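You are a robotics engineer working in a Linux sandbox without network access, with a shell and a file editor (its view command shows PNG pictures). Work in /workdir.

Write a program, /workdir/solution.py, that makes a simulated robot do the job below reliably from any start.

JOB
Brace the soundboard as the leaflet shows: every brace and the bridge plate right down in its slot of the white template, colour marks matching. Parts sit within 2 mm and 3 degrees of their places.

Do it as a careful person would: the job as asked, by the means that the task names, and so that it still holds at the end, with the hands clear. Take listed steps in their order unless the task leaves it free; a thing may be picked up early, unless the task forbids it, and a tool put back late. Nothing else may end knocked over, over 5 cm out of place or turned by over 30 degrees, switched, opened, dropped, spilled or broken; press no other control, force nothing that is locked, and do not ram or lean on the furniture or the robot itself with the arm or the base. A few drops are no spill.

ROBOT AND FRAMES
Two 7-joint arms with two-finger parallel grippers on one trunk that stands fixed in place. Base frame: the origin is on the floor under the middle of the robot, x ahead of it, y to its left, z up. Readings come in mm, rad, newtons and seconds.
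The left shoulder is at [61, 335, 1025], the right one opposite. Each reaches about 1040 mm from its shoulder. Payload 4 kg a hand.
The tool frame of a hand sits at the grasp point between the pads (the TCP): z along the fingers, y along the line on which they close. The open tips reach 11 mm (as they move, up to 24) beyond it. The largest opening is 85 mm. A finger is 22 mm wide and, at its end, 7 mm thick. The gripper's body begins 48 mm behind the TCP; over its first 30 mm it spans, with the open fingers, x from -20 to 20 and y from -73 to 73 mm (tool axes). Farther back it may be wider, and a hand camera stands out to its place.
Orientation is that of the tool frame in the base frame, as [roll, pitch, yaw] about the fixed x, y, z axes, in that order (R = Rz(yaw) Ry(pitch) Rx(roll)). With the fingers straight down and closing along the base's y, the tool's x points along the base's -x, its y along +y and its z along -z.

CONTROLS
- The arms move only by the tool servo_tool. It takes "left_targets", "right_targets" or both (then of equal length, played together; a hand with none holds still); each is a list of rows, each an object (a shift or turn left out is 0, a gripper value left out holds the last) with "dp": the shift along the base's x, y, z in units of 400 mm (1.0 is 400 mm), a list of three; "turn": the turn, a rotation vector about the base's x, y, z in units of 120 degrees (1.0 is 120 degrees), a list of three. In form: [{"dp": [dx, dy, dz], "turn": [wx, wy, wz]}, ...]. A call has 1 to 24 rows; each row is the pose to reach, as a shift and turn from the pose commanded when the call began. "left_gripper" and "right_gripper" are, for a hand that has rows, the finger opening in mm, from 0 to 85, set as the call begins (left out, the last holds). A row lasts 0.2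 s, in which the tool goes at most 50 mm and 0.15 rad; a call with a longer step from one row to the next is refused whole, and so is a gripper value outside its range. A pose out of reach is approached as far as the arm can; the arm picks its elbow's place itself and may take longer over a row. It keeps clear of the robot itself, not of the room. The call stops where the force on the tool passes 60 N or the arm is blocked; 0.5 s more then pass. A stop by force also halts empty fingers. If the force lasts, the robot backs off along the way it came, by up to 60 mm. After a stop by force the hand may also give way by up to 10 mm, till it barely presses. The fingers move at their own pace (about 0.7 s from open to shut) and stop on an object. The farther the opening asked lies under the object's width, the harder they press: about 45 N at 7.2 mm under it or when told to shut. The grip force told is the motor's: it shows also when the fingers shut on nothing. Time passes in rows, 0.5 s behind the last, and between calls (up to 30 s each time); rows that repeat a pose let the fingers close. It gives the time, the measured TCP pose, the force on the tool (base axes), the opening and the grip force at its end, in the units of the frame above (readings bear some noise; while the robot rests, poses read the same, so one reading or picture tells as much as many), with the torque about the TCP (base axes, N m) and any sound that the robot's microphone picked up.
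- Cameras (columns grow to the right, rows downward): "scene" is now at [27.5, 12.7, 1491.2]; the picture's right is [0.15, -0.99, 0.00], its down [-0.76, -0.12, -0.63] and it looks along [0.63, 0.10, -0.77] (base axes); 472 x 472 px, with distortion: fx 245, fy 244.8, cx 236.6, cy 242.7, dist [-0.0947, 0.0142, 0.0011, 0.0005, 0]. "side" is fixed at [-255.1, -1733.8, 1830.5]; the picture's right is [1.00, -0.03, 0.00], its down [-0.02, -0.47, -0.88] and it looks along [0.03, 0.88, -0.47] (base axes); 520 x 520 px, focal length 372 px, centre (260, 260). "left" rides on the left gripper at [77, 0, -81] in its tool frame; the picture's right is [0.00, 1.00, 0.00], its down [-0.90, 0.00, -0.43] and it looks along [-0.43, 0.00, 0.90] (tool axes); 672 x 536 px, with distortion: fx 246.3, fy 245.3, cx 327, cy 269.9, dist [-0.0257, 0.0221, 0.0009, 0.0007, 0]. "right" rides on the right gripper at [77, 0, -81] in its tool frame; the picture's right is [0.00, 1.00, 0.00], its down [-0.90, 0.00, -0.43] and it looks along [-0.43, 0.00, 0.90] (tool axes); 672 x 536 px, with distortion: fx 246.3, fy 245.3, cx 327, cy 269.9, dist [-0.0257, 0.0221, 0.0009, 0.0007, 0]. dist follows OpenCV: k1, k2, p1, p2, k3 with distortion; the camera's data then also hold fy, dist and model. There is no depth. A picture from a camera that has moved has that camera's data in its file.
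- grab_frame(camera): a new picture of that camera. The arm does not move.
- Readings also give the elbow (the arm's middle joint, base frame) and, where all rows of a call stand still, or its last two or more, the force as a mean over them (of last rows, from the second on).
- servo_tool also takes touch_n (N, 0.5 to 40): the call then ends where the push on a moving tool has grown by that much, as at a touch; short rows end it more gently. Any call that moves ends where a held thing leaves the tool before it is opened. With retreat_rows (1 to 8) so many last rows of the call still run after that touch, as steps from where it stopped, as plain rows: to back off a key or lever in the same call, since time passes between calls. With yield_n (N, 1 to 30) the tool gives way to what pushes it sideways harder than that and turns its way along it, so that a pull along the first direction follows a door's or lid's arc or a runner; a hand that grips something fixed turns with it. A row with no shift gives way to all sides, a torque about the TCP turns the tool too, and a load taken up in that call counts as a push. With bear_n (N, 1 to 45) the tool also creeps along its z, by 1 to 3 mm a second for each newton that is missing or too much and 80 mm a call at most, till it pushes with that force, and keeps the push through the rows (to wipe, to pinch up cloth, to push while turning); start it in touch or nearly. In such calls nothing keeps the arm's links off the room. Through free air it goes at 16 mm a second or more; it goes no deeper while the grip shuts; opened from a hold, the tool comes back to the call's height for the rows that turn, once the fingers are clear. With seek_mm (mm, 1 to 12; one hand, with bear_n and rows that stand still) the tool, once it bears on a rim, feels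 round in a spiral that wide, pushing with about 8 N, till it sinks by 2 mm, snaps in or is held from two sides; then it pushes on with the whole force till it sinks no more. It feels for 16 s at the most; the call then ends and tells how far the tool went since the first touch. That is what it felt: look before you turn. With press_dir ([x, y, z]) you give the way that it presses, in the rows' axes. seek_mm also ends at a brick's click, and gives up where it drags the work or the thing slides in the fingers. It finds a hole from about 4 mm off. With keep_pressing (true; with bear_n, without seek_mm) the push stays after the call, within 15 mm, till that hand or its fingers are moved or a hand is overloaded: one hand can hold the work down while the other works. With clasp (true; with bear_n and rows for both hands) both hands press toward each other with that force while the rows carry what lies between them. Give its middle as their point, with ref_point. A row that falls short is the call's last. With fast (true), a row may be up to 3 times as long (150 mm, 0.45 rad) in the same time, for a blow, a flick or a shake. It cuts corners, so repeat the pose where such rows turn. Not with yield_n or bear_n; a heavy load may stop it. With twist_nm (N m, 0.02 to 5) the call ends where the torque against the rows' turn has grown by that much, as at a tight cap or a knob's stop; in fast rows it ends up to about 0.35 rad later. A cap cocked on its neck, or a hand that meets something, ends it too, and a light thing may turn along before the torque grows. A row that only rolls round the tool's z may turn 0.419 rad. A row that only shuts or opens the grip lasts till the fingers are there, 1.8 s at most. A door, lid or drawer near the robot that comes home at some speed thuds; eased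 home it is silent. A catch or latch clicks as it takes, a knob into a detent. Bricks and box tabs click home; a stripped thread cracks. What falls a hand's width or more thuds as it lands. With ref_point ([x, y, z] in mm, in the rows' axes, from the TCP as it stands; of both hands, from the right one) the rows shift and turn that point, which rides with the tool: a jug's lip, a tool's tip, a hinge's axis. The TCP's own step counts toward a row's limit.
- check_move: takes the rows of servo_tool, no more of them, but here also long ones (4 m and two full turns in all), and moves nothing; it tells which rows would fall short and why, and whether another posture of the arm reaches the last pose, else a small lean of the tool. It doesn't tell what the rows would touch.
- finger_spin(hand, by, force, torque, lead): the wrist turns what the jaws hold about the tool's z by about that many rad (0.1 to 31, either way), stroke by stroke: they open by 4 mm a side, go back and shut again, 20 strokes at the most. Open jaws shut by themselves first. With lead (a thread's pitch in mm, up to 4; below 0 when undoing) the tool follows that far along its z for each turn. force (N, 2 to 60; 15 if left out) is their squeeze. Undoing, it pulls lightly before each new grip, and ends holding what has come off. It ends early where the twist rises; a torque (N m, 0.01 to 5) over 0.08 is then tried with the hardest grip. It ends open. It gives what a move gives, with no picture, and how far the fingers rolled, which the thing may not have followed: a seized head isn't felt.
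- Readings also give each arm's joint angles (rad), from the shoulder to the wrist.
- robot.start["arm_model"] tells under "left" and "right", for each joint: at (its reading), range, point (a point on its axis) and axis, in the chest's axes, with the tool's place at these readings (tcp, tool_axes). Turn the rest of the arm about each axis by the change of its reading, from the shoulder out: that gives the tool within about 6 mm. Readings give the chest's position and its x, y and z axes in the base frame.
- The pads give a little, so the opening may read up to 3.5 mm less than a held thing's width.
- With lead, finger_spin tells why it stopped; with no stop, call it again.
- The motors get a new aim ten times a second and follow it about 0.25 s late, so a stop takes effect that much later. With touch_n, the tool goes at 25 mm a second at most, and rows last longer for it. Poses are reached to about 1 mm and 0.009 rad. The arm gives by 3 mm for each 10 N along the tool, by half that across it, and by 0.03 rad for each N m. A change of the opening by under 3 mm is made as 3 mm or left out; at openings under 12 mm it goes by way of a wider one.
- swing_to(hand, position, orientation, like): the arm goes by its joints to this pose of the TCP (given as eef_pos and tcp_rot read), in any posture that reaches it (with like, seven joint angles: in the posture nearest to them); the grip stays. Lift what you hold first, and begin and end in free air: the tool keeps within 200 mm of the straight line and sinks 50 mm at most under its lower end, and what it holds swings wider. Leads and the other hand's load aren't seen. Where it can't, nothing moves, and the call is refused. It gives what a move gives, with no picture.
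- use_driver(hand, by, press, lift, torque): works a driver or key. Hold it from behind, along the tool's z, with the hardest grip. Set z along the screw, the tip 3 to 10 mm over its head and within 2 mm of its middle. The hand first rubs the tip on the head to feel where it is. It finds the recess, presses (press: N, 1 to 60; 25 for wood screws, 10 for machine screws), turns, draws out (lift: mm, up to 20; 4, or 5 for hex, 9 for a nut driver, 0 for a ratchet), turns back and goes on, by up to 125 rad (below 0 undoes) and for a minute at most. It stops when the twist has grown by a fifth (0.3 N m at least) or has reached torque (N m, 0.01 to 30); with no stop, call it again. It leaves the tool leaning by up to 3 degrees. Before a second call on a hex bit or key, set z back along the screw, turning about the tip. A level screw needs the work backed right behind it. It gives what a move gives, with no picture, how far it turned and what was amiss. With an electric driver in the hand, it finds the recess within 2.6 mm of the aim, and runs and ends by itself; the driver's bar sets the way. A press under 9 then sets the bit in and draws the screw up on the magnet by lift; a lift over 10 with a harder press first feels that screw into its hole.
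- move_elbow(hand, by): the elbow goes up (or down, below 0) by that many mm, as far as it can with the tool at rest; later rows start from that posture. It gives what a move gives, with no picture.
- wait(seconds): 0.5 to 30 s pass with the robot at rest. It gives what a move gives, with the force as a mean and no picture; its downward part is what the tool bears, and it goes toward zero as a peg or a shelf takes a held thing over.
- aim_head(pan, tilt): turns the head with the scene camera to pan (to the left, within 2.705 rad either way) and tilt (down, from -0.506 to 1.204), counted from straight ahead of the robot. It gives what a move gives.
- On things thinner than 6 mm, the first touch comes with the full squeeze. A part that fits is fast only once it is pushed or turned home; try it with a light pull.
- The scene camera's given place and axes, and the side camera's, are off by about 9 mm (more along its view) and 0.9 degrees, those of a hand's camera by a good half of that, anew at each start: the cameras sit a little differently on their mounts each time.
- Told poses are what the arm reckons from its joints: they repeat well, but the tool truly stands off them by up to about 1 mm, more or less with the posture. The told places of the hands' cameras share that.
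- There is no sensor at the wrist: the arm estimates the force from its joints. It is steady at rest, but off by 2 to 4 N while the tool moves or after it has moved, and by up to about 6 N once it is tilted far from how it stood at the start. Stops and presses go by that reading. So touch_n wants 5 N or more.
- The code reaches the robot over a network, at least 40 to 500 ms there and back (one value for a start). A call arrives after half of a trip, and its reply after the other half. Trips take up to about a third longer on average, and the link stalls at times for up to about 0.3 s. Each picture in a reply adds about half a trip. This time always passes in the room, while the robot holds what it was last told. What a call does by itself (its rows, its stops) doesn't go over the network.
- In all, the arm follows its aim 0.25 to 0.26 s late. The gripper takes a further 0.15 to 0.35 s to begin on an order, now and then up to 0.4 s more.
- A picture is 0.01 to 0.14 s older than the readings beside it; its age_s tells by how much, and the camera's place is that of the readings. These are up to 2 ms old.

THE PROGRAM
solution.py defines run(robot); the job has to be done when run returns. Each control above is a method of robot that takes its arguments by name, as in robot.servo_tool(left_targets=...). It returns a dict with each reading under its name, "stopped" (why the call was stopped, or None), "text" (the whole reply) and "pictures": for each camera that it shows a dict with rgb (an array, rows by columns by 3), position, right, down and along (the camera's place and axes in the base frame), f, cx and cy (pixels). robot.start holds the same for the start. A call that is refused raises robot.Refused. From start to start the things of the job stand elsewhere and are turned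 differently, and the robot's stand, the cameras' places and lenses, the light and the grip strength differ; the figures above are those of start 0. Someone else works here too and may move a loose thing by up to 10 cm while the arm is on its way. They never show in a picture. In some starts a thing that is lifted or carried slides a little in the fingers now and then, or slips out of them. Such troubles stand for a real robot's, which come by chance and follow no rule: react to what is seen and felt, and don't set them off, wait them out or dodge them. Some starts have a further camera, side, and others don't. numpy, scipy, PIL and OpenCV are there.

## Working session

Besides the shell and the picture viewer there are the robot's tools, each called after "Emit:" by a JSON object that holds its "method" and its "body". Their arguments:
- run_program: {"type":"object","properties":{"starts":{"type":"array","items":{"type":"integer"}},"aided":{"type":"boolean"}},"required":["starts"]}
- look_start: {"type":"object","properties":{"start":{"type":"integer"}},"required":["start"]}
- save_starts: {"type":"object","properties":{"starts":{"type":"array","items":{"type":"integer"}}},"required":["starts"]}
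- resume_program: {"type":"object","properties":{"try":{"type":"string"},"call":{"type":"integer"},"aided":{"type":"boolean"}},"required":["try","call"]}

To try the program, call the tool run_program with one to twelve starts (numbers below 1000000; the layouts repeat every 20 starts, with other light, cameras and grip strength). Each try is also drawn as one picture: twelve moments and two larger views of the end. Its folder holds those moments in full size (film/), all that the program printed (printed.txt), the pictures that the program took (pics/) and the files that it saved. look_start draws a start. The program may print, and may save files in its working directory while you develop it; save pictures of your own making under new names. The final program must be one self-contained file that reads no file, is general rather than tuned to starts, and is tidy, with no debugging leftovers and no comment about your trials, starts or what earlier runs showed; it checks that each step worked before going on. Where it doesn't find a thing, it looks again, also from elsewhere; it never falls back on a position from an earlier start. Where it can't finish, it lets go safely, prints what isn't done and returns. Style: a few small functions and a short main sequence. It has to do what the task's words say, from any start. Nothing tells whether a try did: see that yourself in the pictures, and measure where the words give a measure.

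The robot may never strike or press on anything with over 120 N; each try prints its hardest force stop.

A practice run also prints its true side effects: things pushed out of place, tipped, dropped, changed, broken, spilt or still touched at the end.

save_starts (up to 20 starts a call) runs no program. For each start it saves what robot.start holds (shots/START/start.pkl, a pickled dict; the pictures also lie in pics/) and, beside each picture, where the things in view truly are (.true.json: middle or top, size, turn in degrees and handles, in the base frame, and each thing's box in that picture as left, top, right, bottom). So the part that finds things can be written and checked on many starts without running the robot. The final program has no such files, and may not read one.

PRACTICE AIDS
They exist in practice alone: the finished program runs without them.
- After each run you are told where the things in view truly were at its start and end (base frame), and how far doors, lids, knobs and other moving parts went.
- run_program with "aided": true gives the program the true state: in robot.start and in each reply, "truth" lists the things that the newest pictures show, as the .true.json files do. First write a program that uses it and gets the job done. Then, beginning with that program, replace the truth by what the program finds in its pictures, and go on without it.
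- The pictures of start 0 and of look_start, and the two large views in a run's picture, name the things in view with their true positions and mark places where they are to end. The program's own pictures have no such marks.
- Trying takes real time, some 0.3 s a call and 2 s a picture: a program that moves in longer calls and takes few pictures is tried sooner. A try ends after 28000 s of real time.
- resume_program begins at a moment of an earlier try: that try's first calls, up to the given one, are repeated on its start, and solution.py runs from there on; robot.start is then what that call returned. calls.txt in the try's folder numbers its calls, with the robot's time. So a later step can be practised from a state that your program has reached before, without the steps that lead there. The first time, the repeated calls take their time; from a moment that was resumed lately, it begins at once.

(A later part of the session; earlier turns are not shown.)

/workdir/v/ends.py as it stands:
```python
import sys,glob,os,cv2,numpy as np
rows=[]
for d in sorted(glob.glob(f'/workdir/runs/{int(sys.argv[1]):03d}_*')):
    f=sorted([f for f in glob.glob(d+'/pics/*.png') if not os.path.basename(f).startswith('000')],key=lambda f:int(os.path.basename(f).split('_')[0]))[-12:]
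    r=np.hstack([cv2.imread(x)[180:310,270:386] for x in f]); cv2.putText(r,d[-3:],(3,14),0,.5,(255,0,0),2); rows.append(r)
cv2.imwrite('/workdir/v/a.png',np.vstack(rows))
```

Emit:
{"method": "run_program", "body": {"starts": [280,281,282,283,284,285,286,287,288,289]}}

```text
start 280: the program ran to its end; ended at 865 s after 645 calls; force stops 0; side effects: none; picture: runs/040_start280/film.png
truly, at the start (base frame, mm): red-marked cross brace middle [627.0, 372.0, 747.0], turned 0.0 degrees; blue-marked cross brace middle [607.0, -166.0, 747.0], turned 7.0 degrees; thick upper brace middle [586.0, -222.0, 748.0], turned -4.0 degrees; long tone bar middle [533.0, 412.0, 747.0], turned 11.0 degrees; short tone bar middle [543.0, 461.0, 747.0], turned 10.0 degrees; short brace middle [816.0, 364.0, 745.0], turned 34.0 degrees; short brace middle [711.0, 473.0, 745.0], turned 16.0 degrees; short brace middle [668.0, 553.0, 745.0], turned 118.0 degrees; short brace middle [459.0, -300.0, 745.0], turned -19.0 degrees; short brace middle [661.0, -282.0, 745.0], turned 177.0 degrees; short brace middle [565.0, -323.0, 745.0], turned -21.0 degrees; rosewood bridge plate middle [735.0, -265.0, 759.0], turned -5.0 degrees; spruce soundboard middle [602.0, 91.0, 754.0], turned -90.0 degrees
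truly, at the end (base frame, mm): red-marked cross brace middle [580.0, 102.0, 770.0], turned -43.0 degrees; blue-marked cross brace middle [624.0, 102.0, 770.0], turned -137.0 degrees; thick upper brace middle [602.0, -58.0, 771.0], turned 0.0 degrees; long tone bar middle [618.0, 192.0, 769.0], turned -164.0 degrees; short tone bar middle [574.0, 226.0, 769.0], turned -157.0 degrees; short brace middle [495.0, 129.0, 768.0], turned -133.0 degrees; short brace middle [673.0, 94.0, 768.0], turned -47.0 degrees; short brace middle [709.0, 129.0, 768.0], turned -47.0 degrees; short brace middle [651.0, -21.0, 768.0], turned -113.0 degrees; short brace middle [531.0, 95.0, 768.0], turned 47.0 degrees; short brace middle [552.0, -21.0, 768.0], turned -68.0 degrees; rosewood bridge plate middle [602.0, 136.0, 764.0], turned -90.0 degrees; wing nut middle [607.0, 722.0, 759.0], turned -48.0 degrees; wing nut middle [652.0, 722.0, 759.0], turned -48.0 degrees; wing nut middle [607.0, 780.0, 759.0], turned -70.0 degrees; blue fret eraser middle [697.0, -630.0, 752.0], turned -97.0 degrees
Trouble: the red cross brace is no longer where it was seen.

start 281: the program ran to its end; ended at 1046 s after 587 calls; force stops 0; side effects: none; picture: runs/040_start281/film.png
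truly, at the start (base frame, mm): red-marked cross brace middle [488.0, 330.0, 747.0], turned 4.0 degrees; blue-marked cross brace middle [444.0, -172.0, 747.0], turned -7.0 degrees; thick upper brace middle [397.0, -218.0, 748.0], turned 1.0 degrees; long tone bar middle [406.0, 384.0, 747.0], turned 10.0 degrees; short tone bar middle [357.0, 471.0, 747.0], turned -34.0 degrees; short brace middle [588.0, 389.0, 745.0], turned -128.0 degrees; short brace middle [541.0, 439.0, 745.0], turned 20.0 degrees; short brace middle [475.0, 445.0, 745.0], turned 48.0 degrees; short brace middle [389.0, -252.0, 745.0], turned -18.0 degrees; short brace middle [378.0, -324.0, 745.0], turned -20.0 degrees; short brace middle [505.0, -303.0, 745.0], turned 21.0 degrees; rosewood bridge plate middle [626.0, -268.0, 759.0], turned -2.0 degrees; spruce soundboard middle [452.0, 91.0, 754.0], turned -90.0 degrees
truly, at the end (base frame, mm): red-marked cross brace middle [430.0, 103.0, 770.0], turned -43.0 degrees; blue-marked cross brace middle [475.0, 103.0, 770.0], turned -137.0 degrees; thick upper brace middle [453.0, -58.0, 771.0], turned 180.0 degrees; long tone bar middle [467.0, 192.0, 769.0], turned 16.0 degrees; short tone bar middle [424.0, 226.0, 769.0], turned -156.0 degrees; short brace middle [346.0, 129.0, 768.0], turned 47.0 degrees; short brace middle [523.0, 94.0, 768.0], turned -47.0 degrees; short brace middle [559.0, 129.0, 768.0], turned 133.0 degrees; short brace middle [402.0, -21.0, 768.0], turned -67.0 degrees; short brace middle [501.0, -21.0, 768.0], turned 67.0 degrees; short brace middle [381.0, 95.0, 768.0], turned -133.0 degrees; rosewood bridge plate middle [452.0, 136.0, 764.0], turned -91.0 degrees; blue fret eraser middle [547.0, -630.0,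 752.0], turned -97.0 degrees; wing nut middle [457.0, 722.0, 759.0], turned -48.0 degrees; wing nut middle [502.0, 722.0, 759.0], turned -48.0 degrees; brass slide middle [567.0, -715.0, 769.0], turned -90.0 degrees

start 282: the program ran to its end; ended at 824 s after 641 calls; force stops 0; side effects: none; picture: runs/040_start282/film.png
truly, at the start (base frame, mm): red-marked cross brace middle [513.0, 217.0, 747.0], turned -1.0 degrees; blue-marked cross brace middle [562.0, -313.0, 747.0], turned -8.0 degrees; thick upper brace middle [438.0, -371.0, 748.0], turned -9.0 degrees; long tone bar middle [526.0, 176.0, 747.0], turned 4.0 degrees; short tone bar middle [500.0, 253.0, 747.0], turned -4.0 degrees; short brace middle [520.0, 291.0, 745.0], turned 18.0 degrees; short brace middle [698.0, 243.0, 745.0], turned -19.0 degrees; short brace middle [579.0, 347.0, 745.0], turned 17.0 degrees; short brace middle [508.0, -474.0, 745.0], turned -17.0 degrees; short brace middle [333.0, -431.0, 745.0], turned -9.0 degrees; short brace middle [524.0, -415.0, 745.0], turned -15.0 degrees; rosewood bridge plate middle [637.0, -429.0, 759.0], turned 17.0 degrees; spruce soundboard middle [502.0, -59.0, 754.0], turned -90.0 degrees; leaflet middle [851.0, -179.0, 873.0], turned -97.0 degrees; bridge plate rest middle [637.0, -429.0, 748.0], turned -73.0 degrees; wing nut middle [507.0, 572.0, 759.0], turned -48.0 degrees
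truly, at the end (base frame, mm): red-marked cross brace middle [480.0, -48.0, 770.0], turned -43.0 degrees; blue-marked cross brace middle [523.0, -47.0, 770.0], turned -137.0 degrees; thick upper brace middle [502.0, -208.0, 771.0], turned 180.0 degrees; long tone bar middle [517.0, 43.0, 769.0], turned 15.0 degrees; short tone bar middle [474.0, 77.0, 769.0], turned -157.0 degrees; short brace middle [395.0, -21.0, 768.0], turned -133.0 degrees; short brace middle [431.0, -55.0, 768.0], turned -133.0 degrees; short brace middle [573.0, -55.0, 768.0], turned -46.0 degrees; short brace middle [552.0, -171.0, 768.0], turned -113.0 degrees; short brace middle [452.0, -170.0, 768.0], turned -67.0 degrees; rosewood bridge plate middle [502.0, -14.0, 764.0], turned -90.0 degrees; wing nut middle [507.0, 572.0, 759.0], turned -48.0 degrees; wing nut middle [507.0, 630.0, 759.0], turned -70.0 degrees; wing nut middle [552.0, 572.0, 759.0], turned -48.0 degrees; wing nut middle [507.0, 688.0, 759.0], turned -55.0 degrees; wing nut middle [552.0, 630.0, 759.0], turned -70.0 degrees
Trouble: the right arm stopped: stopped in row 16 (right hand): the held thing left the tool; the commanded pose is now the measured one.
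Trouble: the short brace is no longer where it was seen.

start 283: the program ran to its end; ended at 777 s after 614 calls; force stops 0; side effects: none; picture: runs/040_start283/film.png
truly, at the start (base frame, mm): red-marked cross brace middle [411.0, 359.0, 747.0], turned 3.0 degrees; blue-marked cross brace middle [429.0, -166.0, 747.0], turned -4.0 degrees; thick upper brace middle [424.0, -222.0, 748.0], turned -8.0 degrees; long tone bar middle [661.0, 476.0, 747.0], turned -161.0 degrees; short tone bar middle [335.0, 460.0, 747.0], turned 111.0 degrees; short brace middle [631.0, 330.0, 745.0], turned -1.0 degrees; short brace middle [413.0, 472.0, 745.0], turned -28.0 degrees; short brace middle [594.0, 408.0, 745.0], turned -26.0 degrees; short brace middle [422.0, -319.0, 745.0], turned 2.0 degrees; short brace middle [323.0, -301.0, 745.0], turned 141.0 degrees; short brace middle [523.0, -303.0, 745.0], turned 6.0 degrees; rosewood bridge plate middle [691.0, -257.0, 759.0], turned 36.0 degrees; spruce soundboard middle [452.0, 91.0, 754.0], turned -90.0 degrees; wing nut middle [502.0, 722.0, 759.0], turned -48.0 degrees; wing nut middle [457.0, 722.0, 759.0], turned -48.0 degrees; brass locating pin middle [550.0, 752.0, 766.0], turned -90.0 degrees
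truly, at the end (base frame, mm): red-marked cross brace middle [430.0, 103.0, 770.0], turned -43.0 degrees; blue-marked cross brace middle [473.0, 103.0, 770.0], turned -137.0 degrees; thick upper brace middle [453.0, -58.0, 771.0], turned 0.0 degrees; long tone bar middle [466.0, 193.0, 769.0], turned -164.0 degrees; short tone bar middle [424.0, 226.0, 769.0], turned 24.0 degrees; short brace middle [345.0, 129.0, 768.0], turned -133.0 degrees; short brace middle [559.0, 129.0, 768.0], turned 133.0 degrees; short brace middle [381.0, 94.0, 768.0], turned -133.0 degrees; short brace middle [522.0, 95.0, 768.0], turned -47.0 degrees; short brace middle [502.0, -20.0, 768.0], turned -113.0 degrees; short brace middle [403.0, -20.0, 768.0], turned -68.0 degrees; rosewood bridge plate middle [453.0, 136.0, 764.0], turned -89.0 degrees; blue fret eraser middle [547.0, -630.0, 752.0], turned -97.0 degrees; wing nut middle [457.0, 722.0, 759.0], turned -48.0 degrees; wing nut middle [502.0, 722.0, 759.0], turned -48.0 degrees; brass slide middle [567.0, -715.0, 769.0], turned -90.0 degrees
Trouble: the left arm stopped: stopped in row 8 (left hand): the held thing left the tool; the commanded pose is now the measured one.

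start 284: the program ran to its end; ended at 800 s after 581 calls; force stops 0; side effects: none; picture: runs/040_start284/film.png
truly, at the start (base frame, mm): red-marked cross brace middle [569.0, 303.0, 747.0], turned -5.0 degrees; blue-marked cross brace middle [600.0, -191.0, 747.0], turned 0.0 degrees; thick upper brace middle [556.0, -255.0, 748.0], turned -12.0 degrees; long tone bar middle [508.0, 392.0, 747.0], turned -146.0 degrees; short tone bar middle [496.0, 480.0, 747.0], turned -166.0 degrees; short brace middle [795.0, 310.0, 745.0], turned 12.0 degrees; short brace middle [687.0, 383.0, 745.0], turned -101.0 degrees; short brace middle [810.0, 397.0, 745.0], turned 56.0 degrees; short brace middle [588.0, -367.0, 745.0], turned -10.0 degrees; short brace middle [464.0, -321.0, 745.0], turned -120.0 degrees; short brace middle [620.0, -319.0, 745.0], turned 37.0 degrees; rosewood bridge plate middle [719.0, -306.0, 759.0], turned 5.0 degrees; spruce soundboard middle [602.0, 41.0, 754.0], turned -90.0 degrees; wing nut middle [607.0, 672.0, 759.0], turned -48.0 degrees; wing nut middle [652.0, 672.0, 759.0], turned -48.0 degrees; wing nut middle [607.0, 730.0, 759.0], turned -70.0 degrees
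truly, at the end (base frame, mm): red-marked cross brace middle [580.0, 52.0, 770.0], turned -43.0 degrees; blue-marked cross brace middle [625.0, 53.0, 770.0], turned -137.0 degrees; thick upper brace middle [602.0, -108.0, 771.0], turned 0.0 degrees; long tone bar middle [617.0, 143.0, 769.0], turned -164.0 degrees; short tone bar middle [574.0, 177.0, 769.0], turned 24.0 degrees; short brace middle [673.0, 45.0, 768.0], turned -47.0 degrees; short brace middle [708.0, 79.0, 768.0], turned 133.0 degrees; short brace middle [495.0, 79.0, 768.0], turned -133.0 degrees; short brace middle [553.0, -70.0, 768.0], turned -68.0 degrees; short brace middle [652.0, -70.0, 768.0], turned -112.0 degrees; short brace middle [531.0, 45.0, 768.0], turned 48.0 degrees; rosewood bridge plate middle [602.0, 87.0, 764.0], turned -90.0 degrees; wing nut middle [607.0, 672.0, 759.0], turned -48.0 degrees; wing nut middle [607.0, 730.0, 759.0], turned -70.0 degrees; wing nut middle [652.0, 672.0, 759.0], turned -48.0 degrees; wing nut middle [652.0, 730.0, 759.0], turned -70.0 degrees

start 285: the program ran to its end; ended at 753 s after 579 calls; force stops 0; side effects: none; picture: runs/040_start285/film.png
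truly, at the start (base frame, mm): red-marked cross brace middle [451.0, 368.0, 747.0], turned -2.0 degrees; blue-marked cross brace middle [417.0, -153.0, 747.0], turned 2.0 degrees; thick upper brace middle [357.0, -206.0, 748.0], turned 12.0 degrees; long tone bar middle [436.0, 545.0, 747.0], turned 161.0 degrees; short tone bar middle [321.0, 484.0, 747.0], turned 81.0 degrees; short brace middle [584.0, 435.0, 745.0], turned -21.0 degrees; short brace middle [481.0, 442.0, 745.0], turned -66.0 degrees; short brace middle [568.0, 495.0, 745.0], turned -3.0 degrees; short brace middle [356.0, -313.0, 745.0], turned -30.0 degrees; short brace middle [329.0, -254.0, 745.0], turned -177.0 degrees; short brace middle [510.0, -241.0, 745.0], turned 5.0 degrees; rosewood bridge plate middle [598.0, -293.0, 759.0], turned 5.0 degrees; spruce soundboard middle [452.0, 91.0, 754.0], turned -90.0 degrees; wing nut middle [457.0, 722.0, 759.0], turned -48.0 degrees; wing nut middle [502.0, 722.0, 759.0], turned -48.0 degrees; wing nut middle [457.0, 780.0, 759.0], turned -70.0 degrees
truly, at the end (base frame, mm): red-marked cross brace middle [430.0, 103.0, 770.0], turned -43.0 degrees; blue-marked cross brace middle [473.0, 102.0, 770.0], turned -137.0 degrees; thick upper brace middle [453.0, -57.0, 771.0], turned 0.0 degrees; long tone bar middle [467.0, 193.0, 769.0], turned -165.0 degrees; short tone bar middle [424.0, 227.0, 769.0], turned -156.0 degrees; short brace middle [345.0, 128.0, 768.0], turned -133.0 degrees; short brace middle [559.0, 129.0, 768.0], turned -47.0 degrees; short brace middle [523.0, 96.0, 768.0], turned -47.0 degrees; short brace middle [402.0, -20.0, 768.0], turned 113.0 degrees; short brace middle [501.0, -21.0, 768.0], turned 67.0 degrees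; short brace middle [381.0, 95.0, 768.0], turned -133.0 degrees; rosewood bridge plate middle [452.0, 136.0, 764.0], turned -90.0 degrees; blue fret eraser middle [547.0, -630.0, 752.0], turned -97.0 degrees; wing nut middle [457.0, 722.0, 759.0], turned -48.0 degrees; wing nut middle [502.0, 722.0, 759.0], turned -48.0 degrees; brass slide middle [567.0, -715.0, 769.0], turned -90.0 degrees

start 286: the program ran to its end; ended at 866 s after 581 calls; force stops 0; side effects: none; picture: runs/040_start286/film.png
truly, at the start (base frame, mm): red-marked cross brace middle [583.0, 299.0, 747.0], turned 6.0 degrees; blue-marked cross brace middle [592.0, -199.0, 747.0], turned 4.0 degrees; thick upper brace middle [536.0, -282.0, 748.0], turned 2.0 degrees; long tone bar middle [527.0, 402.0, 747.0], turned -177.0 degrees; short tone bar middle [591.0, 491.0, 747.0], turned -123.0 degrees; short brace middle [671.0, 348.0, 745.0], turned -1.0 degrees; short brace middle [820.0, 376.0, 745.0], turned 41.0 degrees; short brace middle [731.0, 429.0, 745.0], turned -138.0 degrees; short brace middle [511.0, -349.0, 745.0], turned -37.0 degrees; short brace middle [470.0, -391.0, 745.0], turned -10.0 degrees; short brace middle [605.0, -367.0, 745.0], turned 19.0 degrees; rosewood bridge plate middle [714.0, -309.0, 759.0], turned 30.0 degrees; spruce soundboard middle [602.0, 41.0, 754.0], turned -90.0 degrees
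truly, at the end (base frame, mm): red-marked cross brace middle [580.0, 52.0, 770.0], turned -43.0 degrees; blue-marked cross brace middle [623.0, 52.0, 770.0], turned -137.0 degrees; thick upper brace middle [603.0, -108.0, 771.0], turned 0.0 degrees; long tone bar middle [617.0, 142.0, 769.0], turned -165.0 degrees; short tone bar middle [574.0, 176.0, 769.0], turned 24.0 degrees; short brace middle [709.0, 78.0, 768.0], turned -47.0 degrees; short brace middle [495.0, 79.0, 768.0], turned -132.0 degrees; short brace middle [531.0, 44.0, 768.0], turned 47.0 degrees; short brace middle [553.0, -70.0, 768.0], turned -67.0 degrees; short brace middle [651.0, -70.0, 768.0], turned 67.0 degrees; short brace middle [672.0, 45.0, 768.0], turned -47.0 degrees; rosewood bridge plate middle [603.0, 86.0, 764.0], turned -90.0 degrees; wing nut middle [607.0, 672.0, 759.0], turned -48.0 degrees; wing nut middle [607.0, 730.0, 759.0], turned -70.0 degrees; wing nut middle [652.0, 672.0, 759.0], turned -48.0 degrees; wing nut middle [652.0, 730.0, 759.0], turned -70.0 degrees

start 287: the program ran to its end; ended at 1019 s after 627 calls; force stops 0; side effects: none; picture: runs/040_start287/film.png
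truly, at the start (base frame, mm): red-marked cross brace middle [569.0, 243.0, 747.0], turned 4.0 degrees; blue-marked cross brace middle [612.0, -254.0, 747.0], turned 3.0 degrees; thick upper brace middle [462.0, -314.0, 748.0], turned 2.0 degrees; long tone bar middle [511.0, 390.0, 747.0], turned 168.0 degrees; short tone bar middle [515.0, 330.0, 747.0], turned 161.0 degrees; short brace middle [623.0, 289.0, 745.0], turned 24.0 degrees; short brace middle [738.0, 349.0, 745.0], turned 15.0 degrees; short brace middle [674.0, 342.0, 745.0], turned -78.0 degrees; short brace middle [507.0, -356.0, 745.0], turned -12.0 degrees; short brace middle [397.0, -358.0, 745.0], turned -51.0 degrees; short brace middle [671.0, -377.0, 745.0], turned 1.0 degrees; rosewood bridge plate middle [770.0, -369.0, 759.0], turned -7.0 degrees; wing nut middle [557.0, 622.0, 759.0], turned -48.0 degrees; wing nut middle [602.0, 622.0, 759.0], turned -48.0 degrees; spruce soundboard middle [552.0, -9.0, 754.0], turned -90.0 degrees; brass locating pin middle [650.0, 652.0, 766.0], turned -90.0 degrees
truly, at the end (base frame, mm): red-marked cross brace middle [530.0, 2.0, 770.0], turned -43.0 degrees; blue-marked cross brace middle [574.0, 2.0, 770.0], turned -137.0 degrees; thick upper brace middle [552.0, -158.0, 771.0], turned -180.0 degrees; long tone bar middle [566.0, 92.0, 769.0], turned -164.0 degrees; short tone bar middle [524.0, 126.0, 769.0], turned 24.0 degrees; short brace middle [481.0, -6.0, 768.0], turned -133.0 degrees; short brace middle [503.0, -121.0, 768.0], turned -67.0 degrees; short brace middle [445.0, 29.0, 768.0], turned -133.0 degrees; short brace middle [623.0, -5.0, 768.0], turned 133.0 degrees; short brace middle [602.0, -120.0, 768.0], turned -113.0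 degrees; rosewood bridge plate middle [551.0, 36.0, 764.0], turned -90.0 degrees; wing nut middle [557.0, 622.0, 759.0], turned -48.0 degrees; wing nut middle [557.0, 680.0, 759.0], turned -70.0 degrees; wing nut middle [602.0, 622.0, 759.0], turned -48.0 degrees; wing nut middle [602.0, 680.0, 759.0], turned -70.0 degrees; wing nut middle [557.0, 738.0, 759.0], turned -55.0 degrees
Trouble: the right arm stopped: stopped in row 14 (right hand): the held thing left the tool; the commanded pose is now the measured one.

start 288: the program ran to its end; ended at 783 s after 580 calls; force stops 0; side effects: none; picture: runs/040_start288/film.png
truly, at the start (base frame, mm): red-marked cross brace middle [520.0, 224.0, 747.0], turned 2.0 degrees; blue-marked cross brace middle [543.0, -257.0, 747.0], turned 2.0 degrees; thick upper brace middle [481.0, -326.0, 748.0], turned -3.0 degrees; long tone bar middle [759.0, 299.0, 747.0], turned -85.0 degrees; short tone bar middle [423.0, 367.0, 747.0], turned -18.0 degrees; short brace middle [514.0, 325.0, 745.0], turned -84.0 degrees; short brace middle [668.0, 309.0, 745.0], turned -10.0 degrees; short brace middle [676.0, 371.0, 745.0], turned -121.0 degrees; short brace middle [451.0, -287.0, 745.0], turned -3.0 degrees; short brace middle [439.0, -411.0, 745.0], turned 168.0 degrees; short brace middle [611.0, -301.0, 745.0], turned 15.0 degrees; rosewood bridge plate middle [706.0, -361.0, 759.0], turned -16.0 degrees; spruce soundboard middle [552.0, -9.0, 754.0], turned -90.0 degrees; leaflet middle [895.0, -54.0, 873.0], turned -85.0 degrees; bridge plate rest middle [706.0, -361.0, 748.0], turned -106.0 degrees
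truly, at the end (base frame, mm): red-marked cross brace middle [530.0, 2.0, 770.0], turned -43.0 degrees; blue-marked cross brace middle [574.0, 2.0, 770.0], turned -137.0 degrees; thick upper brace middle [552.0, -158.0, 771.0], turned 0.0 degrees; long tone bar middle [567.0, 92.0, 769.0], turned 16.0 degrees; short tone bar middle [524.0, 127.0, 769.0], turned -156.0 degrees; short brace middle [481.0, -6.0, 768.0], turned -133.0 degrees; short brace middle [444.0, 29.0, 768.0], turned 47.0 degrees; short brace middle [623.0, -5.0, 768.0], turned 133.0 degrees; short brace middle [601.0, -121.0, 768.0], turned 68.0 degrees; short brace middle [502.0, -121.0, 768.0], turned -67.0 degrees; rosewood bridge plate middle [552.0, 36.0, 764.0], turned -90.0 degrees; wing nut middle [557.0, 622.0, 759.0], turned -48.0 degrees; wing nut middle [557.0, 680.0, 759.0], turned -70.0 degrees; wing nut middle [602.0, 622.0, 759.0], turned -48.0 degrees; wing nut middle [602.0, 680.0, 759.0], turned -70.0 degrees; wing nut middle [557.0, 738.0, 759.0], turned -55.0 degrees

start 289: the program ran to its end; ended at 828 s after 633 calls; force stops 0; side effects: none; picture: runs/040_start289/film.png
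truly, at the start (base frame, mm): red-marked cross brace middle [465.0, 296.0, 747.0], turned 2.0 degrees; blue-marked cross brace middle [532.0, -212.0, 747.0], turned -174.0 degrees; thick upper brace middle [474.0, -269.0, 748.0], turned -4.0 degrees; long tone bar middle [691.0, 292.0, 747.0], turned -95.0 degrees; short tone bar middle [512.0, 343.0, 747.0], turned -14.0 degrees; short brace middle [621.0, 340.0, 745.0], turned 176.0 degrees; short brace middle [522.0, 396.0, 745.0], turned 1.0 degrees; short brace middle [608.0, 425.0, 745.0], turned -151.0 degrees; short brace middle [503.0, -376.0, 745.0], turned -21.0 degrees; short brace middle [349.0, -344.0, 745.0], turned -104.0 degrees; short brace middle [566.0, -317.0, 745.0], turned 7.0 degrees; rosewood bridge plate middle [643.0, -325.0, 759.0], turned -1.0 degrees; spruce soundboard middle [502.0, 41.0, 754.0], turned -90.0 degrees; wing nut middle [507.0, 672.0, 759.0], turned -48.0 degrees; wing nut middle [552.0, 672.0, 759.0], turned -48.0 degrees; brass locating pin middle [600.0, 702.0, 766.0], turned -90.0 degrees
truly, at the end (base frame, mm): red-marked cross brace middle [480.0, 53.0, 770.0], turned -43.0 degrees; blue-marked cross brace middle [524.0, 53.0, 770.0], turned -137.0 degrees; thick upper brace middle [502.0, -108.0, 771.0], turned -180.0 degrees; long tone bar middle [516.0, 143.0, 769.0], turned -164.0 degrees; short tone bar middle [474.0, 177.0, 769.0], turned 24.0 degrees; short brace middle [394.0, 79.0, 768.0], turned 47.0 degrees; short brace middle [609.0, 79.0, 768.0], turned -47.0 degrees; short brace middle [431.0, 45.0, 768.0], turned 47.0 degrees; short brace middle [572.0, 45.0, 768.0], turned -47.0 degrees; short brace middle [551.0, -71.0, 768.0], turned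 67.0 degrees; short brace middle [453.0, -71.0, 768.0], turned -67.0 degrees; rosewood bridge plate middle [502.0, 86.0, 764.0], turned -90.0 degrees; wing nut middle [507.0, 672.0, 759.0], turned -48.0 degrees; wing nut middle [552.0, 672.0, 759.0], turned -48.0 degrees; wing nut middle [507.0, 730.0, 759.0], turned -70.0 degrees; wing nut middle [552.0, 730.0, 759.0], turned -70.0 degrees
Trouble: the right arm stopped: stopped in row 7 (right hand): the held thing left the tool; the commanded pose is now the measured one.
```

```bash
cd /workdir && python v/ends.py 40
```

```text
(no output)
```

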